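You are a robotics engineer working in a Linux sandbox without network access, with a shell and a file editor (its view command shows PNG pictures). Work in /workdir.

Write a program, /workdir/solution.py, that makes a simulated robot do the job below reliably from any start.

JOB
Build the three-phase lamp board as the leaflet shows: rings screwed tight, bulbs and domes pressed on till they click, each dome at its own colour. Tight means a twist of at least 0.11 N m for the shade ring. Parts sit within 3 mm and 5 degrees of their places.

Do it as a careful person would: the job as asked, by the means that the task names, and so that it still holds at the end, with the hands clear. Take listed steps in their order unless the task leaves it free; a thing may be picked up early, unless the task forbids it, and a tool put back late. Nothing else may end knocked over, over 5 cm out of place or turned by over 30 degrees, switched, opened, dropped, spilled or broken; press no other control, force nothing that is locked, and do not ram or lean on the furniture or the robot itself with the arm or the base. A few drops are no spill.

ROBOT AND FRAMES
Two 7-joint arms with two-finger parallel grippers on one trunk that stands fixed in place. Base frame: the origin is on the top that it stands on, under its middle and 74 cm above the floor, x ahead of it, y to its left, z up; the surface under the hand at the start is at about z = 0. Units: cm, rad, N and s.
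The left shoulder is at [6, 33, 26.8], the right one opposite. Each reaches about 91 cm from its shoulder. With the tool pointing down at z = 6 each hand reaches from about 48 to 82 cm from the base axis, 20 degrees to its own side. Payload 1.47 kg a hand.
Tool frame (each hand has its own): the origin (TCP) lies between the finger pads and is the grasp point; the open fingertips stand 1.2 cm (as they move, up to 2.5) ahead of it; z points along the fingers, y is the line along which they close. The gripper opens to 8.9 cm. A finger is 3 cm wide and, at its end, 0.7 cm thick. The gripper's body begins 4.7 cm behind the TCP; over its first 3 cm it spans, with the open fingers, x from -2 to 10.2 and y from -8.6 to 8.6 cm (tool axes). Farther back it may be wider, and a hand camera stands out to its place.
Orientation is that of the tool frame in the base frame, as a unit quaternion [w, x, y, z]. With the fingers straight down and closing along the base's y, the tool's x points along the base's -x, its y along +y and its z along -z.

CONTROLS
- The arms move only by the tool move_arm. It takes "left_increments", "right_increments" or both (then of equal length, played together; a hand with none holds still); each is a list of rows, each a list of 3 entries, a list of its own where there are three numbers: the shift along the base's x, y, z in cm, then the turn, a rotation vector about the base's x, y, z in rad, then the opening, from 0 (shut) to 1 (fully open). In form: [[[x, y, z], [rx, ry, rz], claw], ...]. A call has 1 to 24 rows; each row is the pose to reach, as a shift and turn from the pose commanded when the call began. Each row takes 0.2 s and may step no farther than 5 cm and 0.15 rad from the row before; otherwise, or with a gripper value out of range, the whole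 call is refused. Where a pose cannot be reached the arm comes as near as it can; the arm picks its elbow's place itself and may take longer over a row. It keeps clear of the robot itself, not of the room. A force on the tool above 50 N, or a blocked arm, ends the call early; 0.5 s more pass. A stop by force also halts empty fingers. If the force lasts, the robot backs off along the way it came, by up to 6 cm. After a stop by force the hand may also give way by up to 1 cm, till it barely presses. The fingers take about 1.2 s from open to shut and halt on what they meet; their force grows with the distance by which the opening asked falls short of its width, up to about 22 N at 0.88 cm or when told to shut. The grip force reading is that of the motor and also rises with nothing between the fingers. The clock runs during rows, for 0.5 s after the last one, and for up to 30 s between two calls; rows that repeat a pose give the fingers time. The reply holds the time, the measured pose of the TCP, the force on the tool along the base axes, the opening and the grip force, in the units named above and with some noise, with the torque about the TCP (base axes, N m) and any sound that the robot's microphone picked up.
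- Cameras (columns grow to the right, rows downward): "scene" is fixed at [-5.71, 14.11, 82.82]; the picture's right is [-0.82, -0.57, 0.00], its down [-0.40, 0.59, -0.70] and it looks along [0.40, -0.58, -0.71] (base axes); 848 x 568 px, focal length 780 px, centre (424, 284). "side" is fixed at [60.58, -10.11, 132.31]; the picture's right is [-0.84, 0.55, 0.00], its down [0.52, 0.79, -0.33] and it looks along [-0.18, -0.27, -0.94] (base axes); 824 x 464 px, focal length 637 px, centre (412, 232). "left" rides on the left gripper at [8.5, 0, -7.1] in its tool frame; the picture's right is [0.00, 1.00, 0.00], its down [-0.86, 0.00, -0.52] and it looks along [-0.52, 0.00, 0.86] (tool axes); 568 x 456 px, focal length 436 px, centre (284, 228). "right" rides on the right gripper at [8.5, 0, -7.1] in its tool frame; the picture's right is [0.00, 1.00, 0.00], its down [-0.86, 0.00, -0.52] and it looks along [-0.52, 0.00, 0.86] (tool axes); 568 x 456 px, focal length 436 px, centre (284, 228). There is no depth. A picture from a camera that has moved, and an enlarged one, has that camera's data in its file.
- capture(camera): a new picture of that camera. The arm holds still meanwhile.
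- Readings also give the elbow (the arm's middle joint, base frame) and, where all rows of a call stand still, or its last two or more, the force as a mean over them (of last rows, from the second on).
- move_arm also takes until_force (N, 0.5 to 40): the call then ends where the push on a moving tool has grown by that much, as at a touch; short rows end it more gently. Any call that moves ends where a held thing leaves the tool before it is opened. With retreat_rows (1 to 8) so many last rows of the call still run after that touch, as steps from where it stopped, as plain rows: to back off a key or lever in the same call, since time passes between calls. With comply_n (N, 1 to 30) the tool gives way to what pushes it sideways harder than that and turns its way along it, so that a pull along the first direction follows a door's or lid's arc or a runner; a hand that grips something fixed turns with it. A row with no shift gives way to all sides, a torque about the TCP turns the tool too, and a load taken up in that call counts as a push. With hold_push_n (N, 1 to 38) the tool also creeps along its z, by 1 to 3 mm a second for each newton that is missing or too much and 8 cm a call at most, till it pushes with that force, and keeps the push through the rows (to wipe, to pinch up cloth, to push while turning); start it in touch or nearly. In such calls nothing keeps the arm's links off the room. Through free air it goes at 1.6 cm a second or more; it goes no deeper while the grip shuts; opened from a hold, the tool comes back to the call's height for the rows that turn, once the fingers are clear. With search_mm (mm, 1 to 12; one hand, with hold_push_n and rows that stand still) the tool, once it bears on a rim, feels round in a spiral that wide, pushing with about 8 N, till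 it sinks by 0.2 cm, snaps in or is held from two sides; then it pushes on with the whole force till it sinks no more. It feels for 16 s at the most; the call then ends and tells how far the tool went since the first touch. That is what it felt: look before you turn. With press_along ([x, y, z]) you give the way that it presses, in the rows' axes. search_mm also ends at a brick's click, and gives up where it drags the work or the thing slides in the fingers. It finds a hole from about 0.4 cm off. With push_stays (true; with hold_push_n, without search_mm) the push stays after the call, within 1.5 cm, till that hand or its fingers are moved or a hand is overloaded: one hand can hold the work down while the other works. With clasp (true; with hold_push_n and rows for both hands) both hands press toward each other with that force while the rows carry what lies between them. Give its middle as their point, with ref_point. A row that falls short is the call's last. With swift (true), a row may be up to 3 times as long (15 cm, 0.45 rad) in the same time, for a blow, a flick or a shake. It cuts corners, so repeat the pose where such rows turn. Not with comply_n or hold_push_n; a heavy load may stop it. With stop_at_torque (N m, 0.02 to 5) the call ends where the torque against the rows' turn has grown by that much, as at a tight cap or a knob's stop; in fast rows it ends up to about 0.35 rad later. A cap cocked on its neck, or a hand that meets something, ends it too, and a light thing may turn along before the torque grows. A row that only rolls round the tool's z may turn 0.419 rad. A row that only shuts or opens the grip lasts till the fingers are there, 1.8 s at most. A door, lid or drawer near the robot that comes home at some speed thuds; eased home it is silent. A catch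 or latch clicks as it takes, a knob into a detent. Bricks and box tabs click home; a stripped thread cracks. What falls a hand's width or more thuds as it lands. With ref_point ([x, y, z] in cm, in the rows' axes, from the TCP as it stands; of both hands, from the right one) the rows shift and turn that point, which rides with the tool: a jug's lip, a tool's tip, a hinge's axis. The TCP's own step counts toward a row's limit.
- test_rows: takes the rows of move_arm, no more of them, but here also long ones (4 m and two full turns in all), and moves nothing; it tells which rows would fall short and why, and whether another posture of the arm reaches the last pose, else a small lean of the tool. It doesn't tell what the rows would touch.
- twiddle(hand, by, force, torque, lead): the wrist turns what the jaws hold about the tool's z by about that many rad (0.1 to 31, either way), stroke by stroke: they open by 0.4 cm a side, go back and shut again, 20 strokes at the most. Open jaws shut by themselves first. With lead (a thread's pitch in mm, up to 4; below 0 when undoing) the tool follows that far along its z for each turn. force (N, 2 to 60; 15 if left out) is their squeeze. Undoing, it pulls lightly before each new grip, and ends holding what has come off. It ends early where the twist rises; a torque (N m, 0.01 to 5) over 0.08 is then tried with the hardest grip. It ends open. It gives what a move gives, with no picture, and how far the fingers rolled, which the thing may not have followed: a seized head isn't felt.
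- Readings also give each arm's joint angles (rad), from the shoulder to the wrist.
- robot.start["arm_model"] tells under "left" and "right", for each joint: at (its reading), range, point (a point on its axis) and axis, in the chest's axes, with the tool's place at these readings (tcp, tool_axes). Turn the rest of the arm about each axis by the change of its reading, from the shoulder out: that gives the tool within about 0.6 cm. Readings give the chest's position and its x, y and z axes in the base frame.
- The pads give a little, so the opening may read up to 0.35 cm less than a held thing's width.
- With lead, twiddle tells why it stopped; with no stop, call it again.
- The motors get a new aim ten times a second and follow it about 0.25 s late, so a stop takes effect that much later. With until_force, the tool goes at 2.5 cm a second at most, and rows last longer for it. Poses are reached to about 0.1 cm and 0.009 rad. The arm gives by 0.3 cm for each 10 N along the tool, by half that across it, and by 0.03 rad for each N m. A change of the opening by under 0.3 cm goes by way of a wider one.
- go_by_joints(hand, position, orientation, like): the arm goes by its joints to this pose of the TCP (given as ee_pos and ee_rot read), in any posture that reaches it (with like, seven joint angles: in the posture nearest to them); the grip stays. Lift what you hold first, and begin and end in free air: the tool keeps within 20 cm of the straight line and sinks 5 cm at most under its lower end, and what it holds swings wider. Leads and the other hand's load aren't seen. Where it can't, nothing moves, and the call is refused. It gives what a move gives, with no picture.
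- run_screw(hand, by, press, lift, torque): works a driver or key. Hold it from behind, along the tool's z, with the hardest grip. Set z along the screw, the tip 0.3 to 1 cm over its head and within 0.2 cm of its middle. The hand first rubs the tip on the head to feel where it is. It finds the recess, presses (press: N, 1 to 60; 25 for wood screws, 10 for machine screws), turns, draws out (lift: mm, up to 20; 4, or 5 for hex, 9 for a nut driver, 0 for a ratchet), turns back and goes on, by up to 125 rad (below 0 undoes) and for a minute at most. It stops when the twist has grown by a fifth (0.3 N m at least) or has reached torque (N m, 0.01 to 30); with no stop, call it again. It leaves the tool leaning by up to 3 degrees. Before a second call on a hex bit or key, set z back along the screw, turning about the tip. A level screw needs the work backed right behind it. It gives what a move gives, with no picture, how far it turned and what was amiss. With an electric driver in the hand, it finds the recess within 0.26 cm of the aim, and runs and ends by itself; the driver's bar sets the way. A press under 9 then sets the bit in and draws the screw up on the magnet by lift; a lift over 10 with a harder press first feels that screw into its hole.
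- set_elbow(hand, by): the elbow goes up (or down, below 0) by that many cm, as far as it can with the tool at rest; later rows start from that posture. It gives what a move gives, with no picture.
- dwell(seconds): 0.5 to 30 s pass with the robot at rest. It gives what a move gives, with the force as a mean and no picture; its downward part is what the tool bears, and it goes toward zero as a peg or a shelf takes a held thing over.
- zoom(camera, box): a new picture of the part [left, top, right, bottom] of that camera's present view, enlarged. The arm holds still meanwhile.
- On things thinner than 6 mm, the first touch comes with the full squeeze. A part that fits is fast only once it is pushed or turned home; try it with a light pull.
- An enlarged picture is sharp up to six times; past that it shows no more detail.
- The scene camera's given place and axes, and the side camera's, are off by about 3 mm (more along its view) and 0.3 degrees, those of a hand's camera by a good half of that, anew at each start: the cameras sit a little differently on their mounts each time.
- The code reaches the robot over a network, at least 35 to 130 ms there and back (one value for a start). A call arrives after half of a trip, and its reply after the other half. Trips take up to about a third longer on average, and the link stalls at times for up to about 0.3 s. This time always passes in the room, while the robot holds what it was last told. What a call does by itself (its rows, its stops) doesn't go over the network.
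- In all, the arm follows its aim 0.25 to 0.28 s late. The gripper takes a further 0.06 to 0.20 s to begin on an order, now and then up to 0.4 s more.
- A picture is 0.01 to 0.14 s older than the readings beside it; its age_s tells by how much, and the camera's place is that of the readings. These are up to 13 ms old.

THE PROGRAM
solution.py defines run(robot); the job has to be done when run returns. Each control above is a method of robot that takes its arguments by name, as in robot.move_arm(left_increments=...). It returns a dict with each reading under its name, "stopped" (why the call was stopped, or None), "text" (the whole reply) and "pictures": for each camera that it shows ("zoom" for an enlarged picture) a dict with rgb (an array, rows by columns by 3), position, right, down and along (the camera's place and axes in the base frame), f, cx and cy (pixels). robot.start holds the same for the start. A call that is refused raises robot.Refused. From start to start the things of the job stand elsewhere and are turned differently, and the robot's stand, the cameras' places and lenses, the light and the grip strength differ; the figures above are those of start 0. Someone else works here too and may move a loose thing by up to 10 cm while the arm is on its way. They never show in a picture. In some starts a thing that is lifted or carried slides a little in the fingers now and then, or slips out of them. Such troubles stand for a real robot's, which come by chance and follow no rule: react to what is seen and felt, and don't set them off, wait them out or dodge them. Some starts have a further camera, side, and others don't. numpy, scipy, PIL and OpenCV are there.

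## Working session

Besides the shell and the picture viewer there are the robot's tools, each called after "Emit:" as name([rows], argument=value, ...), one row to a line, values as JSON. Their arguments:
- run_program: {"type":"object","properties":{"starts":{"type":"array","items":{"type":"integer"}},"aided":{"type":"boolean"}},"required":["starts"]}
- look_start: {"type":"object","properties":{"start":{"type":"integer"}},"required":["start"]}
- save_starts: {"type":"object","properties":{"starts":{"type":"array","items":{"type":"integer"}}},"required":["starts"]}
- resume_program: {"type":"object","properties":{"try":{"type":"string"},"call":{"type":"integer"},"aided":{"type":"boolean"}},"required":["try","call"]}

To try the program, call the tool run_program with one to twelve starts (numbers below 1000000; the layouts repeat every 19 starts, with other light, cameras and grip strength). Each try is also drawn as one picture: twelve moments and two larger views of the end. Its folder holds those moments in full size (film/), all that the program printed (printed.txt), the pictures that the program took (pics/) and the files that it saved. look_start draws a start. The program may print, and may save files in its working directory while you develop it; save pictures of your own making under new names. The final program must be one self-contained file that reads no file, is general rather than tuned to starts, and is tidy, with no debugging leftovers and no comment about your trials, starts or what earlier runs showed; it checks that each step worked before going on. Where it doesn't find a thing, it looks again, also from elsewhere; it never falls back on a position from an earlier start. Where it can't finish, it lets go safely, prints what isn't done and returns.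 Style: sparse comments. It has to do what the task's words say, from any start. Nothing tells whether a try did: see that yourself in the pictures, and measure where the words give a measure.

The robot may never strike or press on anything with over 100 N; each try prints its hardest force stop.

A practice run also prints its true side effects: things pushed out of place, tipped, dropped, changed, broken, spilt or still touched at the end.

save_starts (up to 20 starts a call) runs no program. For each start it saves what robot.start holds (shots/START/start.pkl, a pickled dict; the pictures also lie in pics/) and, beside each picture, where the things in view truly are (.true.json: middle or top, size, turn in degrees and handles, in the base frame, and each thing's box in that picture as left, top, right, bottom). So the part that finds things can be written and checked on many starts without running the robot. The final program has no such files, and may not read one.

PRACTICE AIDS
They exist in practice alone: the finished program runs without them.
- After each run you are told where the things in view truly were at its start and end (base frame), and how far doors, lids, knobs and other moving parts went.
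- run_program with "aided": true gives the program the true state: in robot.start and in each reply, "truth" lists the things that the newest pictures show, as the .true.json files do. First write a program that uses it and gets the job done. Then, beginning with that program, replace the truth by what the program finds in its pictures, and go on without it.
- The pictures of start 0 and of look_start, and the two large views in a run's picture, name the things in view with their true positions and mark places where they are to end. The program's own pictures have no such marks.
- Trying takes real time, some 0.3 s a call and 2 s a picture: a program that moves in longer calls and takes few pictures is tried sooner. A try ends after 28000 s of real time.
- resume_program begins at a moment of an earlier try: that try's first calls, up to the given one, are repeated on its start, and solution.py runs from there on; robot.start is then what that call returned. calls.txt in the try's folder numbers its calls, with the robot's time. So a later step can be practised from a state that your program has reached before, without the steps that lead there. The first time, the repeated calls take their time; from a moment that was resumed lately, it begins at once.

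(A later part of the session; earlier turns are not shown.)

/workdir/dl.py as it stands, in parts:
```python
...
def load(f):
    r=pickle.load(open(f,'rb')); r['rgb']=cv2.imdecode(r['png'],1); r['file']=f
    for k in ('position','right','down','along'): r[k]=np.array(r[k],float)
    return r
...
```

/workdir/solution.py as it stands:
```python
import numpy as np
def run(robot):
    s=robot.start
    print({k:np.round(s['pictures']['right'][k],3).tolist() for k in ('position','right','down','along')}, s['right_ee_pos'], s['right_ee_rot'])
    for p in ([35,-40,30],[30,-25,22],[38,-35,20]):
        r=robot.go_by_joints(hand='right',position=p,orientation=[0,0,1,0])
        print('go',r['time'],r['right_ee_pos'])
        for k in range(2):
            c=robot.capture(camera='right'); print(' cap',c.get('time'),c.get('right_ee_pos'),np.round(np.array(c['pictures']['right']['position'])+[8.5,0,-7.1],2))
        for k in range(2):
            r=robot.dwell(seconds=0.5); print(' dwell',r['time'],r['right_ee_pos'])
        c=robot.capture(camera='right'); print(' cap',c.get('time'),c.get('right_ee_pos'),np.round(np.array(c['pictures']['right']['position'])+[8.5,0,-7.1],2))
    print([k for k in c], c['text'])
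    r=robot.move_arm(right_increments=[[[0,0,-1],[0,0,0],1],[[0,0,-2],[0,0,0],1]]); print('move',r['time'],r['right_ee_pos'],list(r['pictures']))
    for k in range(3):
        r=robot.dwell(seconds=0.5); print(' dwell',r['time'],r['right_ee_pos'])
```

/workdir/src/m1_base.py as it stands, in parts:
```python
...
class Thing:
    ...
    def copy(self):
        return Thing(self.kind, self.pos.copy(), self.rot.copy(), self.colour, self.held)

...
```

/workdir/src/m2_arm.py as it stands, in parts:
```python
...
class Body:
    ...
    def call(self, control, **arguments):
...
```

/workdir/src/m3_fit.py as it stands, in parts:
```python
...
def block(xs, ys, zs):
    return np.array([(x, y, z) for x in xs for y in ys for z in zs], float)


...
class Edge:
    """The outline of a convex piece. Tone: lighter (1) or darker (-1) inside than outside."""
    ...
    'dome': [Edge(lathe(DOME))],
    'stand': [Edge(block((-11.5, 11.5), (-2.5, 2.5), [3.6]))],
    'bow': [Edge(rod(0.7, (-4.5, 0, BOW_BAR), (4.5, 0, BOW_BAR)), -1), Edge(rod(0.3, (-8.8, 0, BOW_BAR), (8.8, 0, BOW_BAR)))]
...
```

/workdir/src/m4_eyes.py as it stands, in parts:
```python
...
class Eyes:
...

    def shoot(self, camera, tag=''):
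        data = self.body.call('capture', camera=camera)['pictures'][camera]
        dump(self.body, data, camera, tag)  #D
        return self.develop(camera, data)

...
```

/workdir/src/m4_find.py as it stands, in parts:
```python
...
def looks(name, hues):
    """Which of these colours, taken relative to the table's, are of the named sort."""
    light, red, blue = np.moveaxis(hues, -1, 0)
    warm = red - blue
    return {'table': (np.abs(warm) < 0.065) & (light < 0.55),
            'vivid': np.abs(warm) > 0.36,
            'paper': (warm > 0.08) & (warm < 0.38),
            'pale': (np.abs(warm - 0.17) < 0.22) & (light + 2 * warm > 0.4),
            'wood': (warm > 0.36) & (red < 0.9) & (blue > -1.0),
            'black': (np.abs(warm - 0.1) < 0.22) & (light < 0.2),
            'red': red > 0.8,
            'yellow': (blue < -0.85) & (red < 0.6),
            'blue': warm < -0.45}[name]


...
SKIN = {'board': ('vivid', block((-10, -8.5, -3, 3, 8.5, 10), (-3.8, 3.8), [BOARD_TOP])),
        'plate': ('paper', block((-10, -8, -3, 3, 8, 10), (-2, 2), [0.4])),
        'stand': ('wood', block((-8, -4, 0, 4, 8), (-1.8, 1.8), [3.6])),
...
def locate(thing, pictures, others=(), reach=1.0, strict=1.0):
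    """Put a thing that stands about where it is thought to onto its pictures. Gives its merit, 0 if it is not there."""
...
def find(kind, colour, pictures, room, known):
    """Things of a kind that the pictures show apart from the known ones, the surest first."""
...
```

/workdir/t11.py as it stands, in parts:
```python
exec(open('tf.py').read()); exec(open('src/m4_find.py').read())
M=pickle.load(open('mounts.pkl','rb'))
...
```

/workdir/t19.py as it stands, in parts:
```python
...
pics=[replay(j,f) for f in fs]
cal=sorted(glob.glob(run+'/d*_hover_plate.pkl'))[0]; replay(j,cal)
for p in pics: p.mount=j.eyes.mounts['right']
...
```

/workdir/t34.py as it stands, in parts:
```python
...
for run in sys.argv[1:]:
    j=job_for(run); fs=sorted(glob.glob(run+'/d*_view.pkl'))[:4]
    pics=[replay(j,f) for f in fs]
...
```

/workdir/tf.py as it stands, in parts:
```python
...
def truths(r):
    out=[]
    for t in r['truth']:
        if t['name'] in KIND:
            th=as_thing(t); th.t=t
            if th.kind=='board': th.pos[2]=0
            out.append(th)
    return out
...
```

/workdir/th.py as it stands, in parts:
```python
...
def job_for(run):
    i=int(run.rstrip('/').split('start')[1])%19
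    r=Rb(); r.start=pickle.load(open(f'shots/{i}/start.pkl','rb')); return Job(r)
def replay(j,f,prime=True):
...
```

Emit:
run_program(starts=[0], aided=true)

```text
start 0: the program ran to its end; ended at 15 s after 22 calls; force stops 0; side effects: none; picture: runs/033_start0/film.png
truly, at the start (base frame, cm): lamp board middle [37.3, -51.3, 3.5], turned -86.0 degrees; front plate middle [19.2, -50.3, 1.4], turned -57.0 degrees; guard bow middle [29.4, -69.1, 6.6], turned 9.0 degrees; shade ring middle [19.1, -33.3, 0.6], turned -42.0 degrees; push-in bulb middle [47.8, -39.8, 2.3], turned -165.0 degrees; red lamp dome middle [42.1, -26.4, 2.9], turned 138.0 degrees; shade ring middle [31.6, -34.4, 0.6], turned -69.0 degrees; push-in bulb middle [49.5, -48.5, 2.3], turned -37.0 degrees; yellow lamp dome middle [48.0, -20.8, 2.9], turned 88.0 degrees; shade ring middle [48.7, -34.0, 0.6], turned 85.0 degrees; push-in bulb middle [46.5, -55.0, 2.7], turned -90.0 degrees; blue lamp dome middle [30.8, -26.3, 2.9], turned -155.0 degrees; fan regulator middle [45.0, -5.7, 2.0], turned -90.0 degrees; clip-in socket middle [35.5, -5.7, 0.8], turned -93.0 degrees; fuse holder middle [35.5, -13.0, 0.9], turned -87.0 degrees; clip-in socket middle [26.0, -5.7, 0.8], turned -89.0 degrees
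truly, at the end (base frame, cm): lamp board middle [37.3, -51.3, 3.5], turned -86.0 degrees; front plate middle [19.2, -50.3, 1.4], turned -57.0 degrees; guard bow middle [29.4, -69.1, 6.6], turned 9.0 degrees; shade ring middle [19.1, -33.3, 0.6], turned -42.0 degrees; push-in bulb middle [47.8, -39.8, 2.3], turned -165.0 degrees; red lamp dome middle [42.1, -26.4, 2.9], turned 138.0 degrees; shade ring middle [31.6, -34.4, 0.6], turned -69.0 degrees; push-in bulb middle [49.5, -48.5, 2.3], turned -37.0 degrees; yellow lamp dome middle [48.0, -20.8, 2.9], turned 88.0 degrees; shade ring middle [48.7, -34.0, 0.6], turned 85.0 degrees; push-in bulb middle [46.5, -55.0, 2.7], turned -90.0 degrees; blue lamp dome middle [30.8, -26.3, 2.9], turned -155.0 degrees; bulb block middle [46.5, -49.5, 0.7], turned -90.0 degrees; fan regulator middle [45.0, -5.7, 2.0], turned -90.0 degrees; clip-in socket middle [35.5, -5.7, 0.8], turned -93.0 degrees; fuse holder middle [35.5, -13.0, 0.9], turned -87.0 degrees
{'position': [26.42, -48.53, 43.11], 'right': [-0.002, 1.0, -0.0], 'down': [0.856, 0.002, 0.517], 'along': [0.517, 0.001, -0.856]} [34.95, -48.53, 36.15] [0.0, -0.001, 1.0, 0.0]
go 1.1 [35.0, -39.98, 29.97]
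 cap None None [ 34.98 -39.99  29.87]
 cap None None [ 34.99 -40.    29.89]
 dwell 2.3 [35.0, -39.99, 30.02]
 dwell 3.4 [35.0, -39.99, 30.02]
 cap None None [ 34.99 -40.03  29.9 ]
go 4.7 [29.97, -25.0, 21.95]
 cap None None [ 29.94 -25.07  21.83]
 cap None None [ 29.94 -25.09  21.84]
 dwell 5.9 [30.0, -25.04, 21.98]
 dwell 7.0 [30.0, -25.04, 21.98]
 cap None None [ 29.96 -25.11  21.89]
go 8.3 [37.99, -35.06, 19.95]
 cap None None [ 37.99 -35.06  19.86]
 cap None None [ 37.99 -35.04  19.87]
 dwell 9.5 [37.98, -35.01, 19.97]
 dwell 10.6 [37.98, -35.01, 19.97]
 cap None None [ 37.96 -35.01  19.87]
['stopped', 'text', 'taken', 'truth', 'pictures'] taken
move 11.6 [37.97, -34.97, 17.94] []
 dwell 12.7 [37.96, -34.98, 17.97]
 dwell 13.8 [37.96, -34.97, 17.97]
 dwell 14.8 [37.96, -34.98, 17.97]
```

```bash
cd /workdir && python3 - <<'EOF'
p='src/m4_eyes.py'; s=open(p).read()
s=s.replace("""    def shoot(self, camera, tag=''):
""","""    def shoot(self, camera, tag=''):
        self.body.call('dwell', seconds=0.5)
""")
open(p,'w').write(s)
p='src/m4_find.py'; s=open(p).read()
s=s.replace("""            'pale': (np""","""            'cream': (warm < 0.38) & ((warm > 0.08) | ((warm > -0.1) & (light > 0.5))),
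            'pale': (np""")
s=s.replace("'plate': ('paper', block","'plate': ('cream', block")
open(p,'w').write(s)
p='src/m3_fit.py'; s=open(p).read()
s=s.replace("'stand': [Edge(block((-11.5, 11.5), (-2.5, 2.5), [3.6]))],","'stand': [Edge(block((-11.5, 11.5), (-2.5, 2.5), (0, 3.6)))],")
open(p,'w').write(s)
EOF
cat > t37.py <<'EOF'
from th import *
import tf
tf.log=lambda *w: None
for run in sys.argv[1:]:
    fs=sorted(glob.glob(run+'/d*_view.pkl'))[:4]
    if len(fs)<4: continue
    j=job_for(run); pics=[replay(j,f) for f in fs]
    g=sorted(glob.glob(run+'/d*_hover_plate.pkl'))
    if not g: continue
    m=pickle.load(open(g[0],'rb'))['mounts']
    for p in pics: p.mount=m[p.r['camera']]
    T={(t.kind,tuple(t.pos.round())):t for p in pics for t in truths(p.r)}.values(); j.room.right_edge=-90; j.room.leaflets=[(-200,200,60)]
    known=[t for t in T if t.kind=='board'][:1]; out=[]
    for kind in ('plate','stand'):
        f=find(kind,'',pics,j.room,known)[:1]; t=[t for t in T if t.kind==kind][0]
        if f: locate(f[0].copy(),pics,known)
        out.append(f'{kind} '+(f'{f[0].pos-t.pos} {DEV["match"]}' if f else 'MISSING')); known+=f
    print(run[5:],*out)
EOF
python3 t37.py runs/032_* runs/027_* 2>&1 | cut -c1-200
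```

```text
032_start11 plate MISSING stand [0.02 0.11 0.  ] [0.93 0.35 1.   0.05]
032_start16 plate [0.09 0.01 0.  ] [0.95 0.51 1.   0.04] stand [ 0.01 -0.12  0.  ] [0.81 0.38 0.8  0.05]
032_start17 plate [0.03 0.14 0.  ] [0.93 0.57 1.   0.04] stand [0.02 0.06 0.  ] [0.87 0.39 1.   0.05]
032_start19 plate [-0.14 -0.06  0.  ] [0.98 0.49 1.   0.03] stand [-0.16 -0.04  0.  ] [0.79 0.39 0.89 0.05]
032_start22 plate [0.04 0.08 0.  ] [0.96 0.5  1.   0.04] stand [0.32 0.   0.  ] [0.95 0.38 1.   0.07]
032_start26 plate [-0.05  0.01  0.  ] [0.92 0.64 1.   0.04] stand [-0.02  0.03  0.  ] [0.96 0.32 1.   0.06]
032_start31 plate [0.07 0.04 0.  ] [0.98 0.52 1.   0.03] stand [-0.08  0.05  0.  ] [0.96 0.32 1.   0.07]
032_start34 plate MISSING stand [ 0.03 -0.03  0.  ] [0.94 0.35 1.   0.06]
032_start48 plate [-0.14  0.07  0.  ] [0.84 0.64 1.   0.04] stand [ 0.21 -0.04  0.  ] [0.84 0.33 1.   0.07]
032_start52 plate [-0.   -0.02  0.  ] [0.96 0.41 1.   0.04] stand [-0.1  -0.13  0.  ] [0.87 0.33 1.   0.06]
032_start75 plate [-0.02 -0.    0.  ] [0.95 0.53 1.   0.04] stand [0.08 0.01 0.  ] [0.92 0.35 1.   0.06]
027_start11 plate [-0.04  0.06  0.  ] [0.9  0.58 1.   0.04] stand [0.04 0.08 0.  ] [0.91 0.36 1.   0.05]
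027_start13 plate [0.   0.01 0.  ] [0.94 0.44 1.   0.04] stand [ 0.03 -0.03  0.  ] [0.85 0.38 0.89 0.06]
027_start14 plate [0.13 0.04 0.  ] [0.89 0.39 1.   0.04] stand [ 0.04 -0.04  0.  ] [0.82 0.34 1.   0.07]
027_start15 plate [0.1  0.05 0.  ] [0.89 0.47 1.   0.04] stand [ 0.1  -0.02  0.  ] [0.94 0.35 1.   0.06]
027_start16 plate [ 0.06 -0.07  0.  ] [0.93 0.52 1.   0.03] stand [ 0.03 -0.08  0.  ] [0.79 0.38 0.89 0.08]
027_start17 plate [0.13 0.   0.  ] [0.97 0.56 1.   0.04] stand [ 0.05 -0.06  0.  ] [0.93 0.32 1.   0.07]
027_start18 plate [-0.03  0.01  0.  ] [0.97 0.55 1.   0.03] stand [ 0.01 -0.01  0.  ] [0.89 0.36 1.   0.09]
027_start27 plate [-0.14  0.01  0.  ] [0.91 0.54 1.   0.03] stand [-0.1   0.02  0.  ] [0.86 0.35 1.   0.05]
027_start6 plate [-0.01 -0.02  0.  ] [0.98 0.43 1.   0.04] stand [-0.07 -0.1   0.  ] [0.92 0.32 1.   0.06]
027_start7 plate [ 0.1  -0.04  0.  ] [0.93 0.65 1.   0.04] stand [ 0.09 -0.01  0.  ] [0.96 0.33 1.   0.06]
027_start9 plate [-0.05 -0.02  0.  ] [0.91 0.49 1.   0.04] stand [-0.07  0.02  0.  ] [0.97 0.36 1.   0.06]
```

```bash
cd /workdir && ls && wc -l src/* && cat build.py
```

```text
build.py
dl.py
exp.py
geo.py
kin0.py
lib0.py
mont.py
mounts.pkl
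pics
runs
shots
solution.py
solution_aided.py
sph.py
src
src_aided
src_bak_028
st.py
start0
t10.py
t11.py
t12.py
t13.py
t14.py
t15.py
t16.py
t17.py
t18.py
t19.py
t2.py
t20.py
t21.py
t22.py
t23.py
t23b.py
t23c.py
t24.py
t25.py
t26.py
t27.py
t28.py
t29.py
t3.py
t30.py
t31.py
t32.py
t33.py
t34.py
t35.py
t36.py
t37.py
t4.py
t5.py
t6.py
t7.py
t8.py
t9.py
t_plan.py
tf.py
th.py
v
   105 src/dev_eyes.py
    57 src/dev_truth.py
   181 src/m1_base.py
   398 src/m2_arm.py
   313 src/m3_fit.py
   312 src/m4_eyes.py
   229 src/m4_find.py
   492 src/m5_job.py
  2087 total
import sys,re
mode=sys.argv[1]
files={'truth':'m1_base dev_truth m2_arm dev_eyes m5_job','dev':'m1_base dev_truth m2_arm m3_fit m4_find m4_eyes m5_job','final':'m1_base m2_arm m3_fit m4_find m4_eyes m5_job'}[mode].split()
s=''.join(open(f'src/{f}.py').read() for f in files)
if mode=='final':
    s='\n'.join(l for l in s.split('\n') if not l.rstrip().endswith('#D'))
if 'nodump' in sys.argv: s=s.replace("'dump': True","'dump': False")
open('solution.py','w').write(s); compile(s,'solution.py','exec'); print(len(s.split('\n')),'lines')
```

```bash
cd /workdir && cat src/m1_base.py src/m2_arm.py
```

```text
"""Builds the three-phase lamp board: plate, shade rings, bulbs, domes, guard bow.

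Lengths are in cm. A thing's frame has its origin in the middle of its underside,
x along its length and z up.
"""
from dataclasses import dataclass, field

import cv2
import numpy as np
from scipy import ndimage
from scipy.sparse.csgraph import dijkstra
from scipy.spatial import ConvexHull
from scipy.spatial.transform import Rotation

HANDS = ('left', 'right')
OTHER = {'left': 'right', 'right': 'left'}
UP = np.array([0.0, 0.0, 1.0])
FULL_WIDTH = 8.89
CAMERA_AT = np.array([8.5, 0.0, -7.1])
CAMERA_ALONG = np.array([-0.517, 0.0, 0.856])

HOLDERS = (-6.0, 0.0, 6.0)
BOARD_TOP, COLLAR_TOP, HOLDER_TOP = 4.0, 5.7, 7.0
BOW_SPAN, BOW_BAR = 9.8, 11.6
SEAT = {'plate': 4.0, 'ring': 4.8, 'bulb': 5.7, 'dome': 5.7, 'bow': 1.5}
HEIGHT = {'plate': 0.4, 'ring': 1.2, 'bulb': 4.65, 'dome': 5.7, 'bow': 12.3}

# Upright prisms round each thing: shift along it, half length, half width, rounding, height.
SOLIDS = {
    'board': [(0, 11.5, 4.8, 0, BOARD_TOP)] + [(x, 0, 0, 1.4, HOLDER_TOP) for x in HOLDERS],
    'plate': [(0, 11.2, 2.8, 0, 0.4)],
    'ring': [(0, 0, 0, 2.0, 1.2)],
    'bulb': [(0, 0, 0, 1.1, 4.7)],
    'dome': [(0, 0, 0, 1.7, 5.7)],
    'bow': [(0, 9.5, 0, 0.7, 12.3)],
    'stand': [(0, 11.5, 2.5, 0, 3.6)],
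}


class Trouble(Exception):
    """A step went wrong and may be tried again."""


class Lost(Trouble):
    """A part is not where it was thought to be."""


class NoWay(Trouble):
    """The arm cannot get to a place."""


def turn(vector):
    return Rotation.from_rotvec(vector).as_matrix()


def rotvec(matrix):
    return Rotation.from_matrix(matrix).as_rotvec()


def rz(angle):
    return turn([0.0, 0.0, angle])


def wrap(angle):
    return (angle + np.pi) % (2 * np.pi) - np.pi


def norm(vectors):
    return np.linalg.norm(vectors, axis=-1)


def unit(vectors):
    return vectors / np.maximum(norm(vectors), 1e-9)[..., None]


def heading_of(rot):
    return np.arctan2(rot[1, 0], rot[0, 0])


def facing(heading, pitch=0.0, roll=0.0):
    """Tool pointing down with its camera towards the heading, then leaned about its y and x."""
    return rz(heading) @ np.diag([1.0, -1.0, -1.0]) @ turn([0, pitch, 0]) @ turn([roll, 0, 0])


def headings(count):
    return np.arange(count) * 2 * np.pi / count


def fingertip(width):
    """How far the fingertips stand ahead of the TCP."""
    return np.sqrt(30.25 - (width / 2 - 0.9) ** 2) - 3.0


@dataclass(eq=False)
class Thing:
    kind: str
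    pos: np.ndarray
    rot: np.ndarray = field(default_factory=lambda: np.eye(3))
    colour: str = ''
    held: bool = False
    fitted: bool = False

    def at(self, points):
        return self.pos + np.asarray(points, float) @ self.rot.T

    def local(self, points):
        return (points - self.pos) @ self.rot

    def copy(self):
        return Thing(self.kind, self.pos.copy(), self.rot.copy(), self.colour, self.held)

    def upright(self):
        return abs(self.rot[2, 2]) > 0.9

    def solids(self):
        if not self.upright():
            reach = max(HEIGHT[self.kind] / 2, SOLIDS[self.kind][0][1])
            return [(*self.at([0, 0, HEIGHT[self.kind] / 2])[:2], 0, 0, 0, reach, 3.4)]
        return [(*self.at([x, 0, 0])[:2], heading_of(self.rot), length, width, rounding, self.pos[2] + height)
                for x, length, width, rounding, height in SOLIDS[self.kind]]


class Room:
    """What the arms must keep off. Until it has been seen, it is taken to be narrow and full."""
    LEAN = 0.54
    MAST_FOOT = [(0, 0, 0, 0, 0, 5.6, 4.6), (-2.3, 0, 0, 9.7, 2.9, 0, 9.6)]

    def __init__(self):
        self.right_edge = -41.0
        self.far_wall = 64.0
        self.leaflets = [(-200.0, 200.0, 45.0)]
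        self.unknown = [(40, 0, 0, 24, 100, 0, 12.8)]
        self.things = []
        self.leeway = 10.0

    def all(self, kind):
        return [thing for thing in self.things if thing.kind == kind]

    def shelf_gap(self, points):
        """The shelf to the right: all below and above its open bay, a beam, cartons, a post; and how far to reach in."""
        x, y, z = np.moveaxis(points, -1, 0)
        past, before = x - 30.3, y - self.right_edge + 2.5
        return np.min([outside(past, before, z - 41), outside(past, before, 75 - z),
                       outside(past, np.abs(before + 1.5) - 1.5, 72 - z),
                       outside(past + 10, before + 11, z - 47.5),
                       outside(np.abs(past + 5) - 5, np.abs(before + 2.5) - 2.5), before + self.leeway], 0)

    def wall_gap(self, points):
        """Distance of each point from the shelf, the walls and the leaflets, which lean back."""
        x, y, z = np.moveaxis(points, -1, 0)
        gap = np.minimum(np.minimum(self.shelf_gap(points), self.far_wall - x), x + 32)
        near = (x > 32) & (z < 40)
        low, high, foot = np.array(self.leaflets).T
        x, y, z = x[near, None], y[near, None], z[near, None]
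        ahead = (foot + self.LEAN * z - x) / np.hypot(1, self.LEAN)
        gap[near] = np.minimum(gap[near], outside(ahead, np.maximum(low - y, y - high), z - 27).min(1))
        return gap

    def gap(self, points, skip=()):
        """Distance of each point from the nearest obstacle other than the table."""
        gap = self.wall_gap(points)
        solids = [solid for thing in self.things if thing not in skip for solid in thing.solids()]
        low = points[..., 2] < 22
        gap[low] = np.minimum(gap[low], solid_gap(points[low], self.MAST_FOOT + self.unknown + solids))
        return gap


def solid_gap(points, solids):
    cx, cy, yaw, length, width, rounding, top = np.array(solids).T
    dx, dy = points[:, :1] - cx, points[:, 1:2] - cy
    along = np.abs(dx * np.cos(yaw) + dy * np.sin(yaw)) - length
    across = np.abs(dy * np.cos(yaw) - dx * np.sin(yaw)) - width
    return outside(outside(along, across) - rounding, points[:, 2:] - top).min(1)


def outside(*excess):
    """Signed distance from a box, given how far a point lies beyond each pair of its faces."""
    excess = np.array(np.broadcast_arrays(*excess))
    return np.sqrt((np.maximum(excess, 0) ** 2).sum(0)) + np.minimum(excess.max(0), 0)


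# ---------------------------------------------------------------- arms

def beads(first, last, count):
    return np.linspace(first, last, count)


# Balls (x, y, z, radius) round the right arm's links, from its shoulder, with all joints at zero.
LINKS = [
    np.vstack([beads((0, 0, -24, 5), (0, 0, -12, 4.8), 4), beads((-2, 0, -27, 6.5), (0, 0, -28, 6.5), 2)]),
    np.vstack([beads((0, -1, -8, 4.8), (0, -1, 0, 5.3), 3), (0, 4, 0, 5)]),
    np.vstack([beads((0, 8.5, 0, 5.3), (0, 8.5, 11, 4.8), 4), beads((0, 4, 13, 4.8), (0, -0.5, 17, 5), 3)]),
    np.vstack([beads((1, 0, 22, 4.7), (5.25, 2.5, 29.3, 4.7), 3), (5.25, -4, 29.3, 4.6)]),
    np.vstack([beads((5.25, -9, 29.3, 4.6), (-2.5, -9, 40, 4.4), 4),
               (-2.5, -4, 41, 4.4), (-2.5, 1, 38, 4.5), (-2.5, 0, 46, 4.4)]),
    np.vstack([beads((-2.5, -1, 50, 4.2), (-2.5, -7, 57, 3.3), 3), (-2.5, -7, 63.5, 4.2)]),
    np.vstack([beads((-2.5, 2, 63.5, 4.5), (-10.1, 0, 63.5, 4.4), 3),
               beads((-10.1, 0, 60.5, 4.2), (-10.1, 0, 70, 4.2), 3)]),
]
MAST = np.vstack([beads((-0.5, 0, 10, 2.6), (-17, 0, 66, 2.6), 19), (-15, 0, 72, 11)])


def gripper_balls(width):
    """Balls (x, y, z, radius, distance to keep) round the gripper, in the tool frame."""
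    half, tip = width / 2, fingertip(width)
    side = [(x, half + 0.3, tip - 0.4, 0.4, 0.2) for x in (-1.15, 0, 1.15)]
    side += [(x, half + 0.6, tip - z, 0.7, 0.2) for x in (-0.9, 0, 0.9) for z in (1.6, 2.6, 3.6)]
    side += [(x, half + 1.3, tip - 4.6, 1.3, 0.4) for x in (-0.7, 0.7)]
    side += [(0, 2.2 + 0.42 * width, -4.0, 1.8, 0.5), (0, 3.6 + 0.35 * width, -6.0, 2.0, 0.5),
             (0, 2.3, -7.4, 3.0, 0.5), (0, 1.6, -11, 3.8, 0.6), (0, 1.5, -15.5, 4.3, 0.8)]
    side = np.array(side)
    middle = [(-3.9, 0, -9.9, 2.2, 0.6), (8.7, 0, -8, 2.3, 0.6), (6, 0, -10.5, 1.8, 0.6), (3.8, 0, -12.5, 1.8, 0.6)]
    return np.vstack([side, side * [1, -1, 1, 1, 1], middle])


def load_balls(kind, hold):
    """Balls round a part, in the frame of the tool whose pose in the part's frame is `hold`."""
    if kind == 'plate':
        balls = [(x, y, 0.2, 1.5) for x in np.linspace(-10, 10, 9) for y in (-1.5, 1.5)]
    elif kind == 'bow':
        balls = [(x, 0, z, 0.8) for x in (-BOW_SPAN, BOW_SPAN) for z in np.linspace(0.8, BOW_BAR, 6)]
    else:
        radius = SOLIDS[kind][0][3]
        balls = [(0, 0, z, radius) for z in (0.7 * radius, max(0.7 * radius, HEIGHT[kind] - radius))]
    balls = np.array(balls)
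    return np.c_[(balls[:, :3] - hold[0]) @ hold[1], balls[:, 3], [0.5] * len(balls)]


class Arm:
    """Kinematics of one arm, for many postures at once."""

    def __init__(self, model, chest, axes, sign):
        self.sign = sign
        self.low, self.high = np.array(model['range']).T
        self.set_joints(np.array(model['point']) @ axes + chest, unit(np.array(model['axis']) @ axes))
        self.tcp = np.array(model['tcp']) @ axes + chest
        self.tool = Rotation.from_matrix((np.array(model['tool_axes']) @ axes).T).as_matrix()
        zero = -np.array([model['at']])
        (self.tcp,), (self.tool,), (points,), (spins,) = self.chain(zero)
        self.set_joints(points, spins)
        self.link_of = np.concatenate([[k] * len(balls) for k, balls in enumerate(LINKS)])
        self.links = np.vstack(LINKS) * [1, sign, 1, 1] + [*points[0], 0]

    def set_joints(self, points, axes):
        self.points, self.axes = points, axes
        self.cross = np.array([np.cross(np.eye(3), axis) for axis in axes])

    def frames(self, q):
        rot = np.tile(np.eye(3), (len(q), 8, 1, 1))
        shift = np.zeros((len(q), 8, 3))
        for k, (point, cross) in enumerate(zip(self.points, self.cross)):
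            angle = q[:, k, None, None]
            rot[:, k + 1] = rot[:, k] @ (np.eye(3) + np.sin(angle) * cross + (1 - np.cos(angle)) * (cross @ cross))
            shift[:, k + 1] = shift[:, k] + (rot[:, k] - rot[:, k + 1]) @ point
        return rot, shift

    def chain(self, q):
        """The TCP, the tool's axes, and a point on and the direction of each joint's axis."""
        rot, shift = self.frames(q)
        points = np.einsum('nkij,kj->nki', rot[:, :7], self.points) + shift[:, :7]
        axes = np.einsum('nkij,kj->nki', rot[:, :7], self.axes)
        return rot[:, 7] @ self.tcp + shift[:, 7], rot[:, 7] @ self.tool, points, axes

    def solve(self, pos, rot, q, elbow_give=1.0, rounds=25):
        """Postures near q that reach the poses, and which of them do."""
        q = np.array(q, float)
        give = np.array([1, 1, elbow_give, 1, 1, 1, 1])
        for _ in range(rounds):
            tcp, tool, points, axes = self.chain(q)
            error = np.hstack([pos - tcp, 30 * rotvec(rot @ tool.transpose(0, 2, 1))])
            jac = np.concatenate([np.cross(axes, tcp[:, None] - points), 30 * axes], 2) * give[:, None]
            gram = jac.transpose(0, 2, 1) @ jac + 0.3 * np.eye(6)
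            step = (jac @ np.linalg.solve(gram, error[..., None]))[..., 0] * give
            q += step / np.maximum(1, np.abs(step).max(1, keepdims=True) / 0.5)
        q[:, ::2] = wrap(q[:, ::2])
        return q, (norm(error) < 0.02) & (self.slack(q) > 0.06)

    def slack(self, q):
        return np.minimum(np.minimum(q - self.low, self.high - q).min(-1), q[..., 3] - 0.3)

    def seeds(self, pos, rot, swivel):
        wrist = pos - 25 * rot[:, :, 2] - self.points[0]
        bearing = np.arctan2(wrist[:, 1], wrist[:, 0])
        reach = np.clip(norm(wrist) / 70, 0, 1)
        q = np.zeros((len(pos), 7))
        q[:, 0], q[:, 1], q[:, 2] = self.sign * bearing - swivel, 1.8 * reach - 1.2, swivel
        q[:, 3], q[:, 5] = 3.3 - 2.2 * reach, 1.1
        q[:, 6] = wrap(self.sign * (bearing - np.arctan2(rot[:, 1, 0], rot[:, 0, 0])))
        return q

    def balls(self, q, width, load=None):
        """Centres for each posture, radii and distances to keep: the links first, then the hand."""
        rot, shift = self.frames(q)
        hand = gripper_balls(width) if load is None else np.vstack([gripper_balls(width), load])
        link_of = np.r_[self.link_of, [7] * len(hand)]
        local = np.vstack([self.links[:, :3], hand[:, :3] @ self.tool.T + self.tcp])
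        centres = np.einsum('nmij,mj->nmi', rot[:, link_of], local) + shift[:, link_of]
        return centres, np.r_[self.links[:, 3], hand[:, 3]], np.r_[[1.5] * len(self.links), hand[:, 4]], link_of


def spacing(first, second):
    """Distances between two batches of point sets."""
    square = (first ** 2).sum(-1)[..., None] + (second ** 2).sum(-1)[..., None, :]
    return np.sqrt(np.maximum(square - 2 * first @ np.swapaxes(second, -1, -2), 0))


@dataclass(eq=False)
class Plan:
    """A posture from which the tool can go straight to the pose of index `choice`."""
    hand: str
    choice: int
    q: np.ndarray
    score: float


class Body:
    """The robot: its readings, and moves that keep clear of the room."""
    SWIVELS = (0.0, 0.5, -0.5, 1.0, -1.0, 1.6, -1.6)
    PACE = np.array([1.0, 1.0, 0.8, 0.8, 0.5, 0.5, 0.2])

    def __init__(self, robot, room):
        self.robot, self.room = robot, room
        self.state = dict(robot.start)
        chest, axes = np.array(self.state['chest position']), np.array(self.state['chest axes'])
        self.arms = {hand: Arm(self.state['arm_model'][hand], chest, axes, sign)
                     for hand, sign in zip(HANDS, (-1, 1))}
        self.claw = {hand: min(1.0, self.width(hand) / FULL_WIDTH) for hand in HANDS}
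        self.part, self.hold, self.load = (dict.fromkeys(HANDS) for _ in range(3))
        self.rest = {}
        self.bumps = {hand: [] for hand in HANDS}
        self.heard = ''
        self.random = np.random.default_rng(0)

    def pos(self, hand):
        return np.array(self.state[hand + '_ee_pos'], float)

    def rot(self, hand):
        return Rotation.from_quat(np.roll(self.state[hand + '_ee_rot'], -1)).as_matrix()

    def joints(self, hand):
        return np.array(self.state[hand + '_joint angles'], float)

    def width(self, hand):
        return self.state[hand + '_gripper_width']

    def twist(self, hand):
        return self.state[hand + '_moment'][2]

    def call(self, control, **arguments):
        reply = getattr(self.robot, control)(**arguments)
        self.state.update(reply)
        self.heard += ' ' + str(reply.get('heard') or '')
        for hand, part in self.part.items():
            if part:
                part.rot = self.rot(hand) @ self.hold[hand][1].T
                part.pos = self.pos(hand) - part.rot @ self.hold[hand][0]
        trace(self, control, arguments, reply)  #D
        return reply

    def attach(self, hand, part):
        """From now on the part rides with the tool."""
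        part.held = True
        self.part[hand], self.hold[hand] = part, (part.local(self.pos(hand)), part.rot.T @ self.rot(hand))
        self.load[hand] = load_balls(part.kind, self.hold[hand])

    def detach(self, hand):
        part = self.part[hand]
        part.held = False
        self.part[hand] = self.hold[hand] = self.load[hand] = None
        return part

    # -- planning

    def clearance(self, *arguments, **options):
        return self.gaps(*arguments, **options).min(1)

    def gaps(self, hand, q, width, load=None, skip=(), other=None, least=0.0):
        """For each posture, the gaps round the arm as multiples of the distance to keep."""
        centres, radius, keep, link = self.arms[hand].balls(q, width, load)
        base, base_radius = centres[:, link <= 2], radius[link <= 2]
        ends = link >= 5
        own = (spacing(centres[:, ends], base) - base_radius).min(2) - radius[ends]
        centres, radius, keep = centres[:, link > 0], radius[link > 0], np.maximum(keep[link > 0], least)
        gap = self.room.gap(centres, skip)
        gap = np.minimum(gap, np.where(keep > 0.3, centres[..., 2], centres[..., 2] + 0.6))
        gap = np.minimum(gap, (spacing(centres, MAST[:, :3]) - MAST[:, 3]).min(2) - 0.5)
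        partner = OTHER[hand]
        other = self.joints(partner) if other is None else other
        (fixed,), fixed_radius, _, _ = self.arms[partner].balls(other[None], self.width(partner), self.load[partner])
        gap = np.minimum(gap, (spacing(centres, fixed) - fixed_radius).min(2) - 1.5)
        bumps = [norm((q - posture) * self.PACE) / 0.3 for posture in self.bumps[hand]]
        return np.column_stack([(gap - radius) / keep, 1 + own, *bumps])

    def plans(self, hand, poses, width, rise=0.0, load=None, skip=(), costs=None, other=None, need=1.0):
        """Ways to stand shifted by `rise` from one of the poses and go straight to it, the best first."""
        arm = self.arms[hand]
        choice = np.repeat(np.arange(len(poses)), len(self.SWIVELS))
        swivel = np.tile(self.SWIVELS, len(poses))
        pos, rot = (np.array(column)[choice] for column in zip(*poses))
        rise = np.broadcast_to(rise, (len(poses), 3))[choice]
        other = self.rest[OTHER[hand]] if other is None else other
        q, good = arm.solve(pos, rot, arm.seeds(pos, rot, swivel), elbow_give=0.05)
        clear, slack = np.full(len(q), 3.0), arm.slack(q)
        for share in np.linspace(0, 1, 4) if rise.any() else [1]:
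            if not good.any():
                return []
            k = np.flatnonzero(good)
            lifted, reached = arm.solve(pos[k] + share * rise[k], rot[k], q[k], rounds=6)
            gap = self.clearance(hand, lifted, width, load if share == 1 else None, skip, other)
            clear[k], slack[k] = np.minimum(clear[k], gap), np.minimum(slack[k], arm.slack(lifted))
            good[k] = reached & (clear[k] > need) & (np.abs(lifted - q[k]).max(1) < 0.6)
            q[k] = lifted
        score = clear + 2 * np.minimum(slack, 0.4) - 0.4 * np.abs(q[:, 2]) + 2.5 * np.minimum(q[:, 1] + 0.9, 0)
        score -= 0.25 * norm((q - self.joints(hand)) * self.PACE)
        if costs is not None:
            score -= np.asarray(costs)[choice]
        return [Plan(hand, choice[k], q[k], score[k]) for k in np.argsort(-score) if good[k]]

    def edge_is_clear(self, hand, first, last):
        count = 3 + int(norm((last - first) * self.PACE) / 0.03)
        q = np.linspace(first, last, count)
        gap = self.gaps(hand, q, self.width(hand), self.load[hand], least=1.0)
        ends = np.minimum(gap, np.maximum(0.4, gap.min(1, keepdims=True)))
        share = np.linspace(0, 1, count)[:, None]
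        return bool((gap >= np.minimum(1, np.minimum(ends[0] + share, ends[-1] + 1 - share) - 0.1)).all())

    def route(self, hand, goal, detour=False):
        """Postures that lead to the goal, by way of higher ones where the straight way is not free."""
        arm, start = self.arms[hand], self.joints(hand)
        if not detour and self.edge_is_clear(hand, start, goal):
            return [goal]
        ends = np.array([start, goal])
        tcp, tool, _, _ = arm.chain(ends)
        count = 480 if detour else 160
        share = self.random.choice([0.0, 1.0, 0.3, 0.5, 0.7], count)[:, None]
        guess = start + share * (goal - start)
        guess[:, 2] += self.random.normal(0, 0.3, count)
        spread = self.random.choice([0.0, 0.4, 1.0], count)[:, None]
        pos = tcp[0] + share * (tcp[1] - tcp[0]) + spread * self.random.normal(0, 12, (count, 3)) * [1, 1, 0]
        rot = arm.chain(guess)[1]
        away = UP + self.random.random((count, 1)) * (-rot[:, :, 2] - UP)
        pos += away * self.random.uniform(2, 10 + 15 * spread)
        vias, good = arm.solve(pos, rot, guess, elbow_give=0.3, rounds=12)
        good &= self.clearance(hand, vias, self.width(hand), self.load[hand], least=1.0) > 1.3
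        nodes = np.vstack([ends, vias[good]])
        cost = norm((nodes[:, None] - nodes) * self.PACE) + 0.15
        cost[0, 1] = cost[1, 0] = 0
        checked = set()
        for _ in range(250):
            before = dijkstra(cost, indices=0, return_predecessors=True)[1]
            if before[1] < 0:
                break
            path = [1]
            while path[0]:
                path.insert(0, before[path[0]])
            for edge in zip(path, path[1:]):
                if edge not in checked and not self.edge_is_clear(hand, *nodes[list(edge)]):
                    cost[edge] = cost[edge[::-1]] = 0
                    break
                checked.add(edge)
            else:
                return list(nodes[path[1:]])
        return None

    # -- moving

    def travel(self, hand, goal):
        """Go through free air to a posture; False if no way is found."""
        for attempt in range(3):
            path = self.route(hand, goal, detour=attempt > 0)
            if path and all(self.swing(hand, q) for q in path):
                return True
        return False

    def swing(self, hand, goal):
        """Short steps, so that the arm keeps to the checked line between its postures. False if it does not."""
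        arm, start = self.arms[hand], self.joints(hand)
        elbow = arm.chain(np.linspace(start, goal, 9))[2][:, 3, 2]
        count = int(max(np.abs(goal - start)[:6].max() / 0.6, 8 * np.abs(np.diff(elbow)).max() / 6)) + 1
        for q in np.linspace(start, goal, count + 1)[1:]:
            if not self.hop(hand, q) or np.abs(self.joints(hand) - q).max() > 0.3:
                log('   posture', hand, q, self.joints(hand), start, goal)  #D
                return False
        return True

    def hop(self, hand, q):
        (pos,), (rot,), _, _ = self.arms[hand].chain(q[None])
        orientation = np.roll(Rotation.from_matrix(rot).as_quat(), 1)
        try:
            reply = self.call('go_by_joints', hand=hand, position=pos.tolist(),
                              orientation=orientation.tolist(), like=q.tolist())
        except self.robot.Refused as refusal:  #D
            log('   refused', hand, np.round(q, 2), refusal)  #D
            return False  #D
        except self.robot.Refused:
            return False
        if reply['stopped']:
            self.bumps[hand].append(self.joints(hand) + 0.15 * unit(q - self.joints(hand)))
            raise Trouble(reply['stopped'])
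        return True

    def way_from_shelf(self):
        """Postures that draw the right arm back if it is close to the shelf; out of the bay, round the post."""
        arm, room, width = self.arms['right'], self.room, self.width('right')
        path = [self.joints('right')]
        x, y, z = self.pos('right')
        if x < 23 and z < 39:
            room.right_edge = min(room.right_edge, y - 2)
        leeway, room.leeway = room.leeway, max(room.leeway, room.right_edge - y + 10)
        for _ in range(240):
            tries = path[-1] + np.vstack([np.zeros(7), 0.04 * unit(self.random.normal(size=(150, 7)))])
            centres, radius, _, link = arm.balls(tries, width)
            x, y, _ = np.moveaxis(centres[:, link > 4] - [0, room.right_edge, 0], -1, 0)
            gap = (room.shelf_gap(centres[0]) - radius).min()
            if min(y[0].min() - 2, gap - 1.5) > (0 if len(path) > 1 else -2.5):
                break
            inside = ((x[0] < 26) & (y[0] < -4)).any()
            squeeze = np.maximum(0, 2.5 - 1.5 * self.gaps('right', tries, width, least=1.5))
            away = np.average(2 * np.maximum(0, 12 - y) + 4 * inside * np.maximum(0, x - 16), 1, radius[link > 4] ** 2)
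            cramped = (arm.slack(tries) < 0.1) | (tries[:, 5] > max(2.5, path[0][5]))
            path.append(tries[np.argmin((squeeze ** 2).sum(1) + away + 100 * cramped)])
        room.leeway = leeway
        return path[:0:-4][::-1]

    def take(self, plans, target=None):
        """Travel to the first plan that works; with `target`, its pose must be in straight reach."""
        for plan in plans[:1] + plans[1::4][:5]:
            self.park(OTHER[plan.hand])
            if self.travel(plan.hand, plan.q) and (target is None or self.in_reach(plan.hand, *target[plan.choice])):
                return plan
        raise NoWay('no free way there')

    def in_reach(self, hand, pos, rot):
        rows = self.rows(hand, pos, rot, 2.0, 0.14)
        reply = self.robot.test_rows(**{hand + '_increments': rows})
        if any('fall short' in key for key in reply): log('   test_rows', reply['text'])  #D
        return not any('fall short' in key and value for key, value in reply.items())

    def choose_rest(self):
        for hand, y in zip(HANDS, (38, -33)):
            poses = [(np.array([x, y, z]), facing(h)) for x, z in ((24, 58), (30, 55)) for h in headings(8)]
            costs = [0.0] * 8 + [0.5] * 8
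            plans = self.plans(hand, poses, FULL_WIDTH, costs=costs, other=np.zeros(7))
            self.rest[hand] = min(plans[:12], key=lambda plan: abs(plan.q[2]) + 0.2 * abs(plan.q[6])).q

    def park(self, hand):
        if np.abs(self.joints(hand) - self.rest[hand]).max() > 0.15 and not self.travel(hand, self.rest[hand]):
            raise Trouble(f'the {hand} arm cannot get out of the way')

    def rows(self, hand, pos, rot, step, turn_step):
        shift, spin = pos - self.pos(hand), rotvec(rot @ self.rot(hand).T)
        count = int(np.clip(np.ceil(max(norm(shift) / step, norm(spin) / turn_step)), 1, 24))
        return [[(shift * k / count).tolist(), (spin * k / count).tolist(), self.claw[hand]]
                for k in range(1, count + 1)]

    def play(self, hand, rows, **options):
        """Run rows; True if they ended early at a touch or torque that was asked for."""
        reply = self.call('move_arm', **{hand + '_increments': rows}, **options)
        stopped = reply['stopped'] or ''
        if stopped and not any(words in stopped for words in ('asked', 'sank', 'search')):
            raise Trouble(stopped)
        return bool(stopped)

    def move(self, hand, pos, rot=None, step=2.0, **options):
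        rot = self.rot(hand) if rot is None else rot
        return self.play(hand, self.rows(hand, pos, rot, step, 0.14), **options)

    def settle(self, hand, pos, rot, within=0.06):
        for _ in range(4):
            error = pos - self.pos(hand)
            if norm(error * [1, 1, 0.4]) < within and norm(rotvec(rot @ self.rot(hand).T)) < 0.012:
                return
            self.move(hand, pos, rot)

    def set_width(self, hand, width):
        self.claw[hand] = float(np.clip(width / FULL_WIDTH, 0, 1))
        self.play(hand, [[[0, 0, 0], [0, 0, 0], self.claw[hand]]])
```

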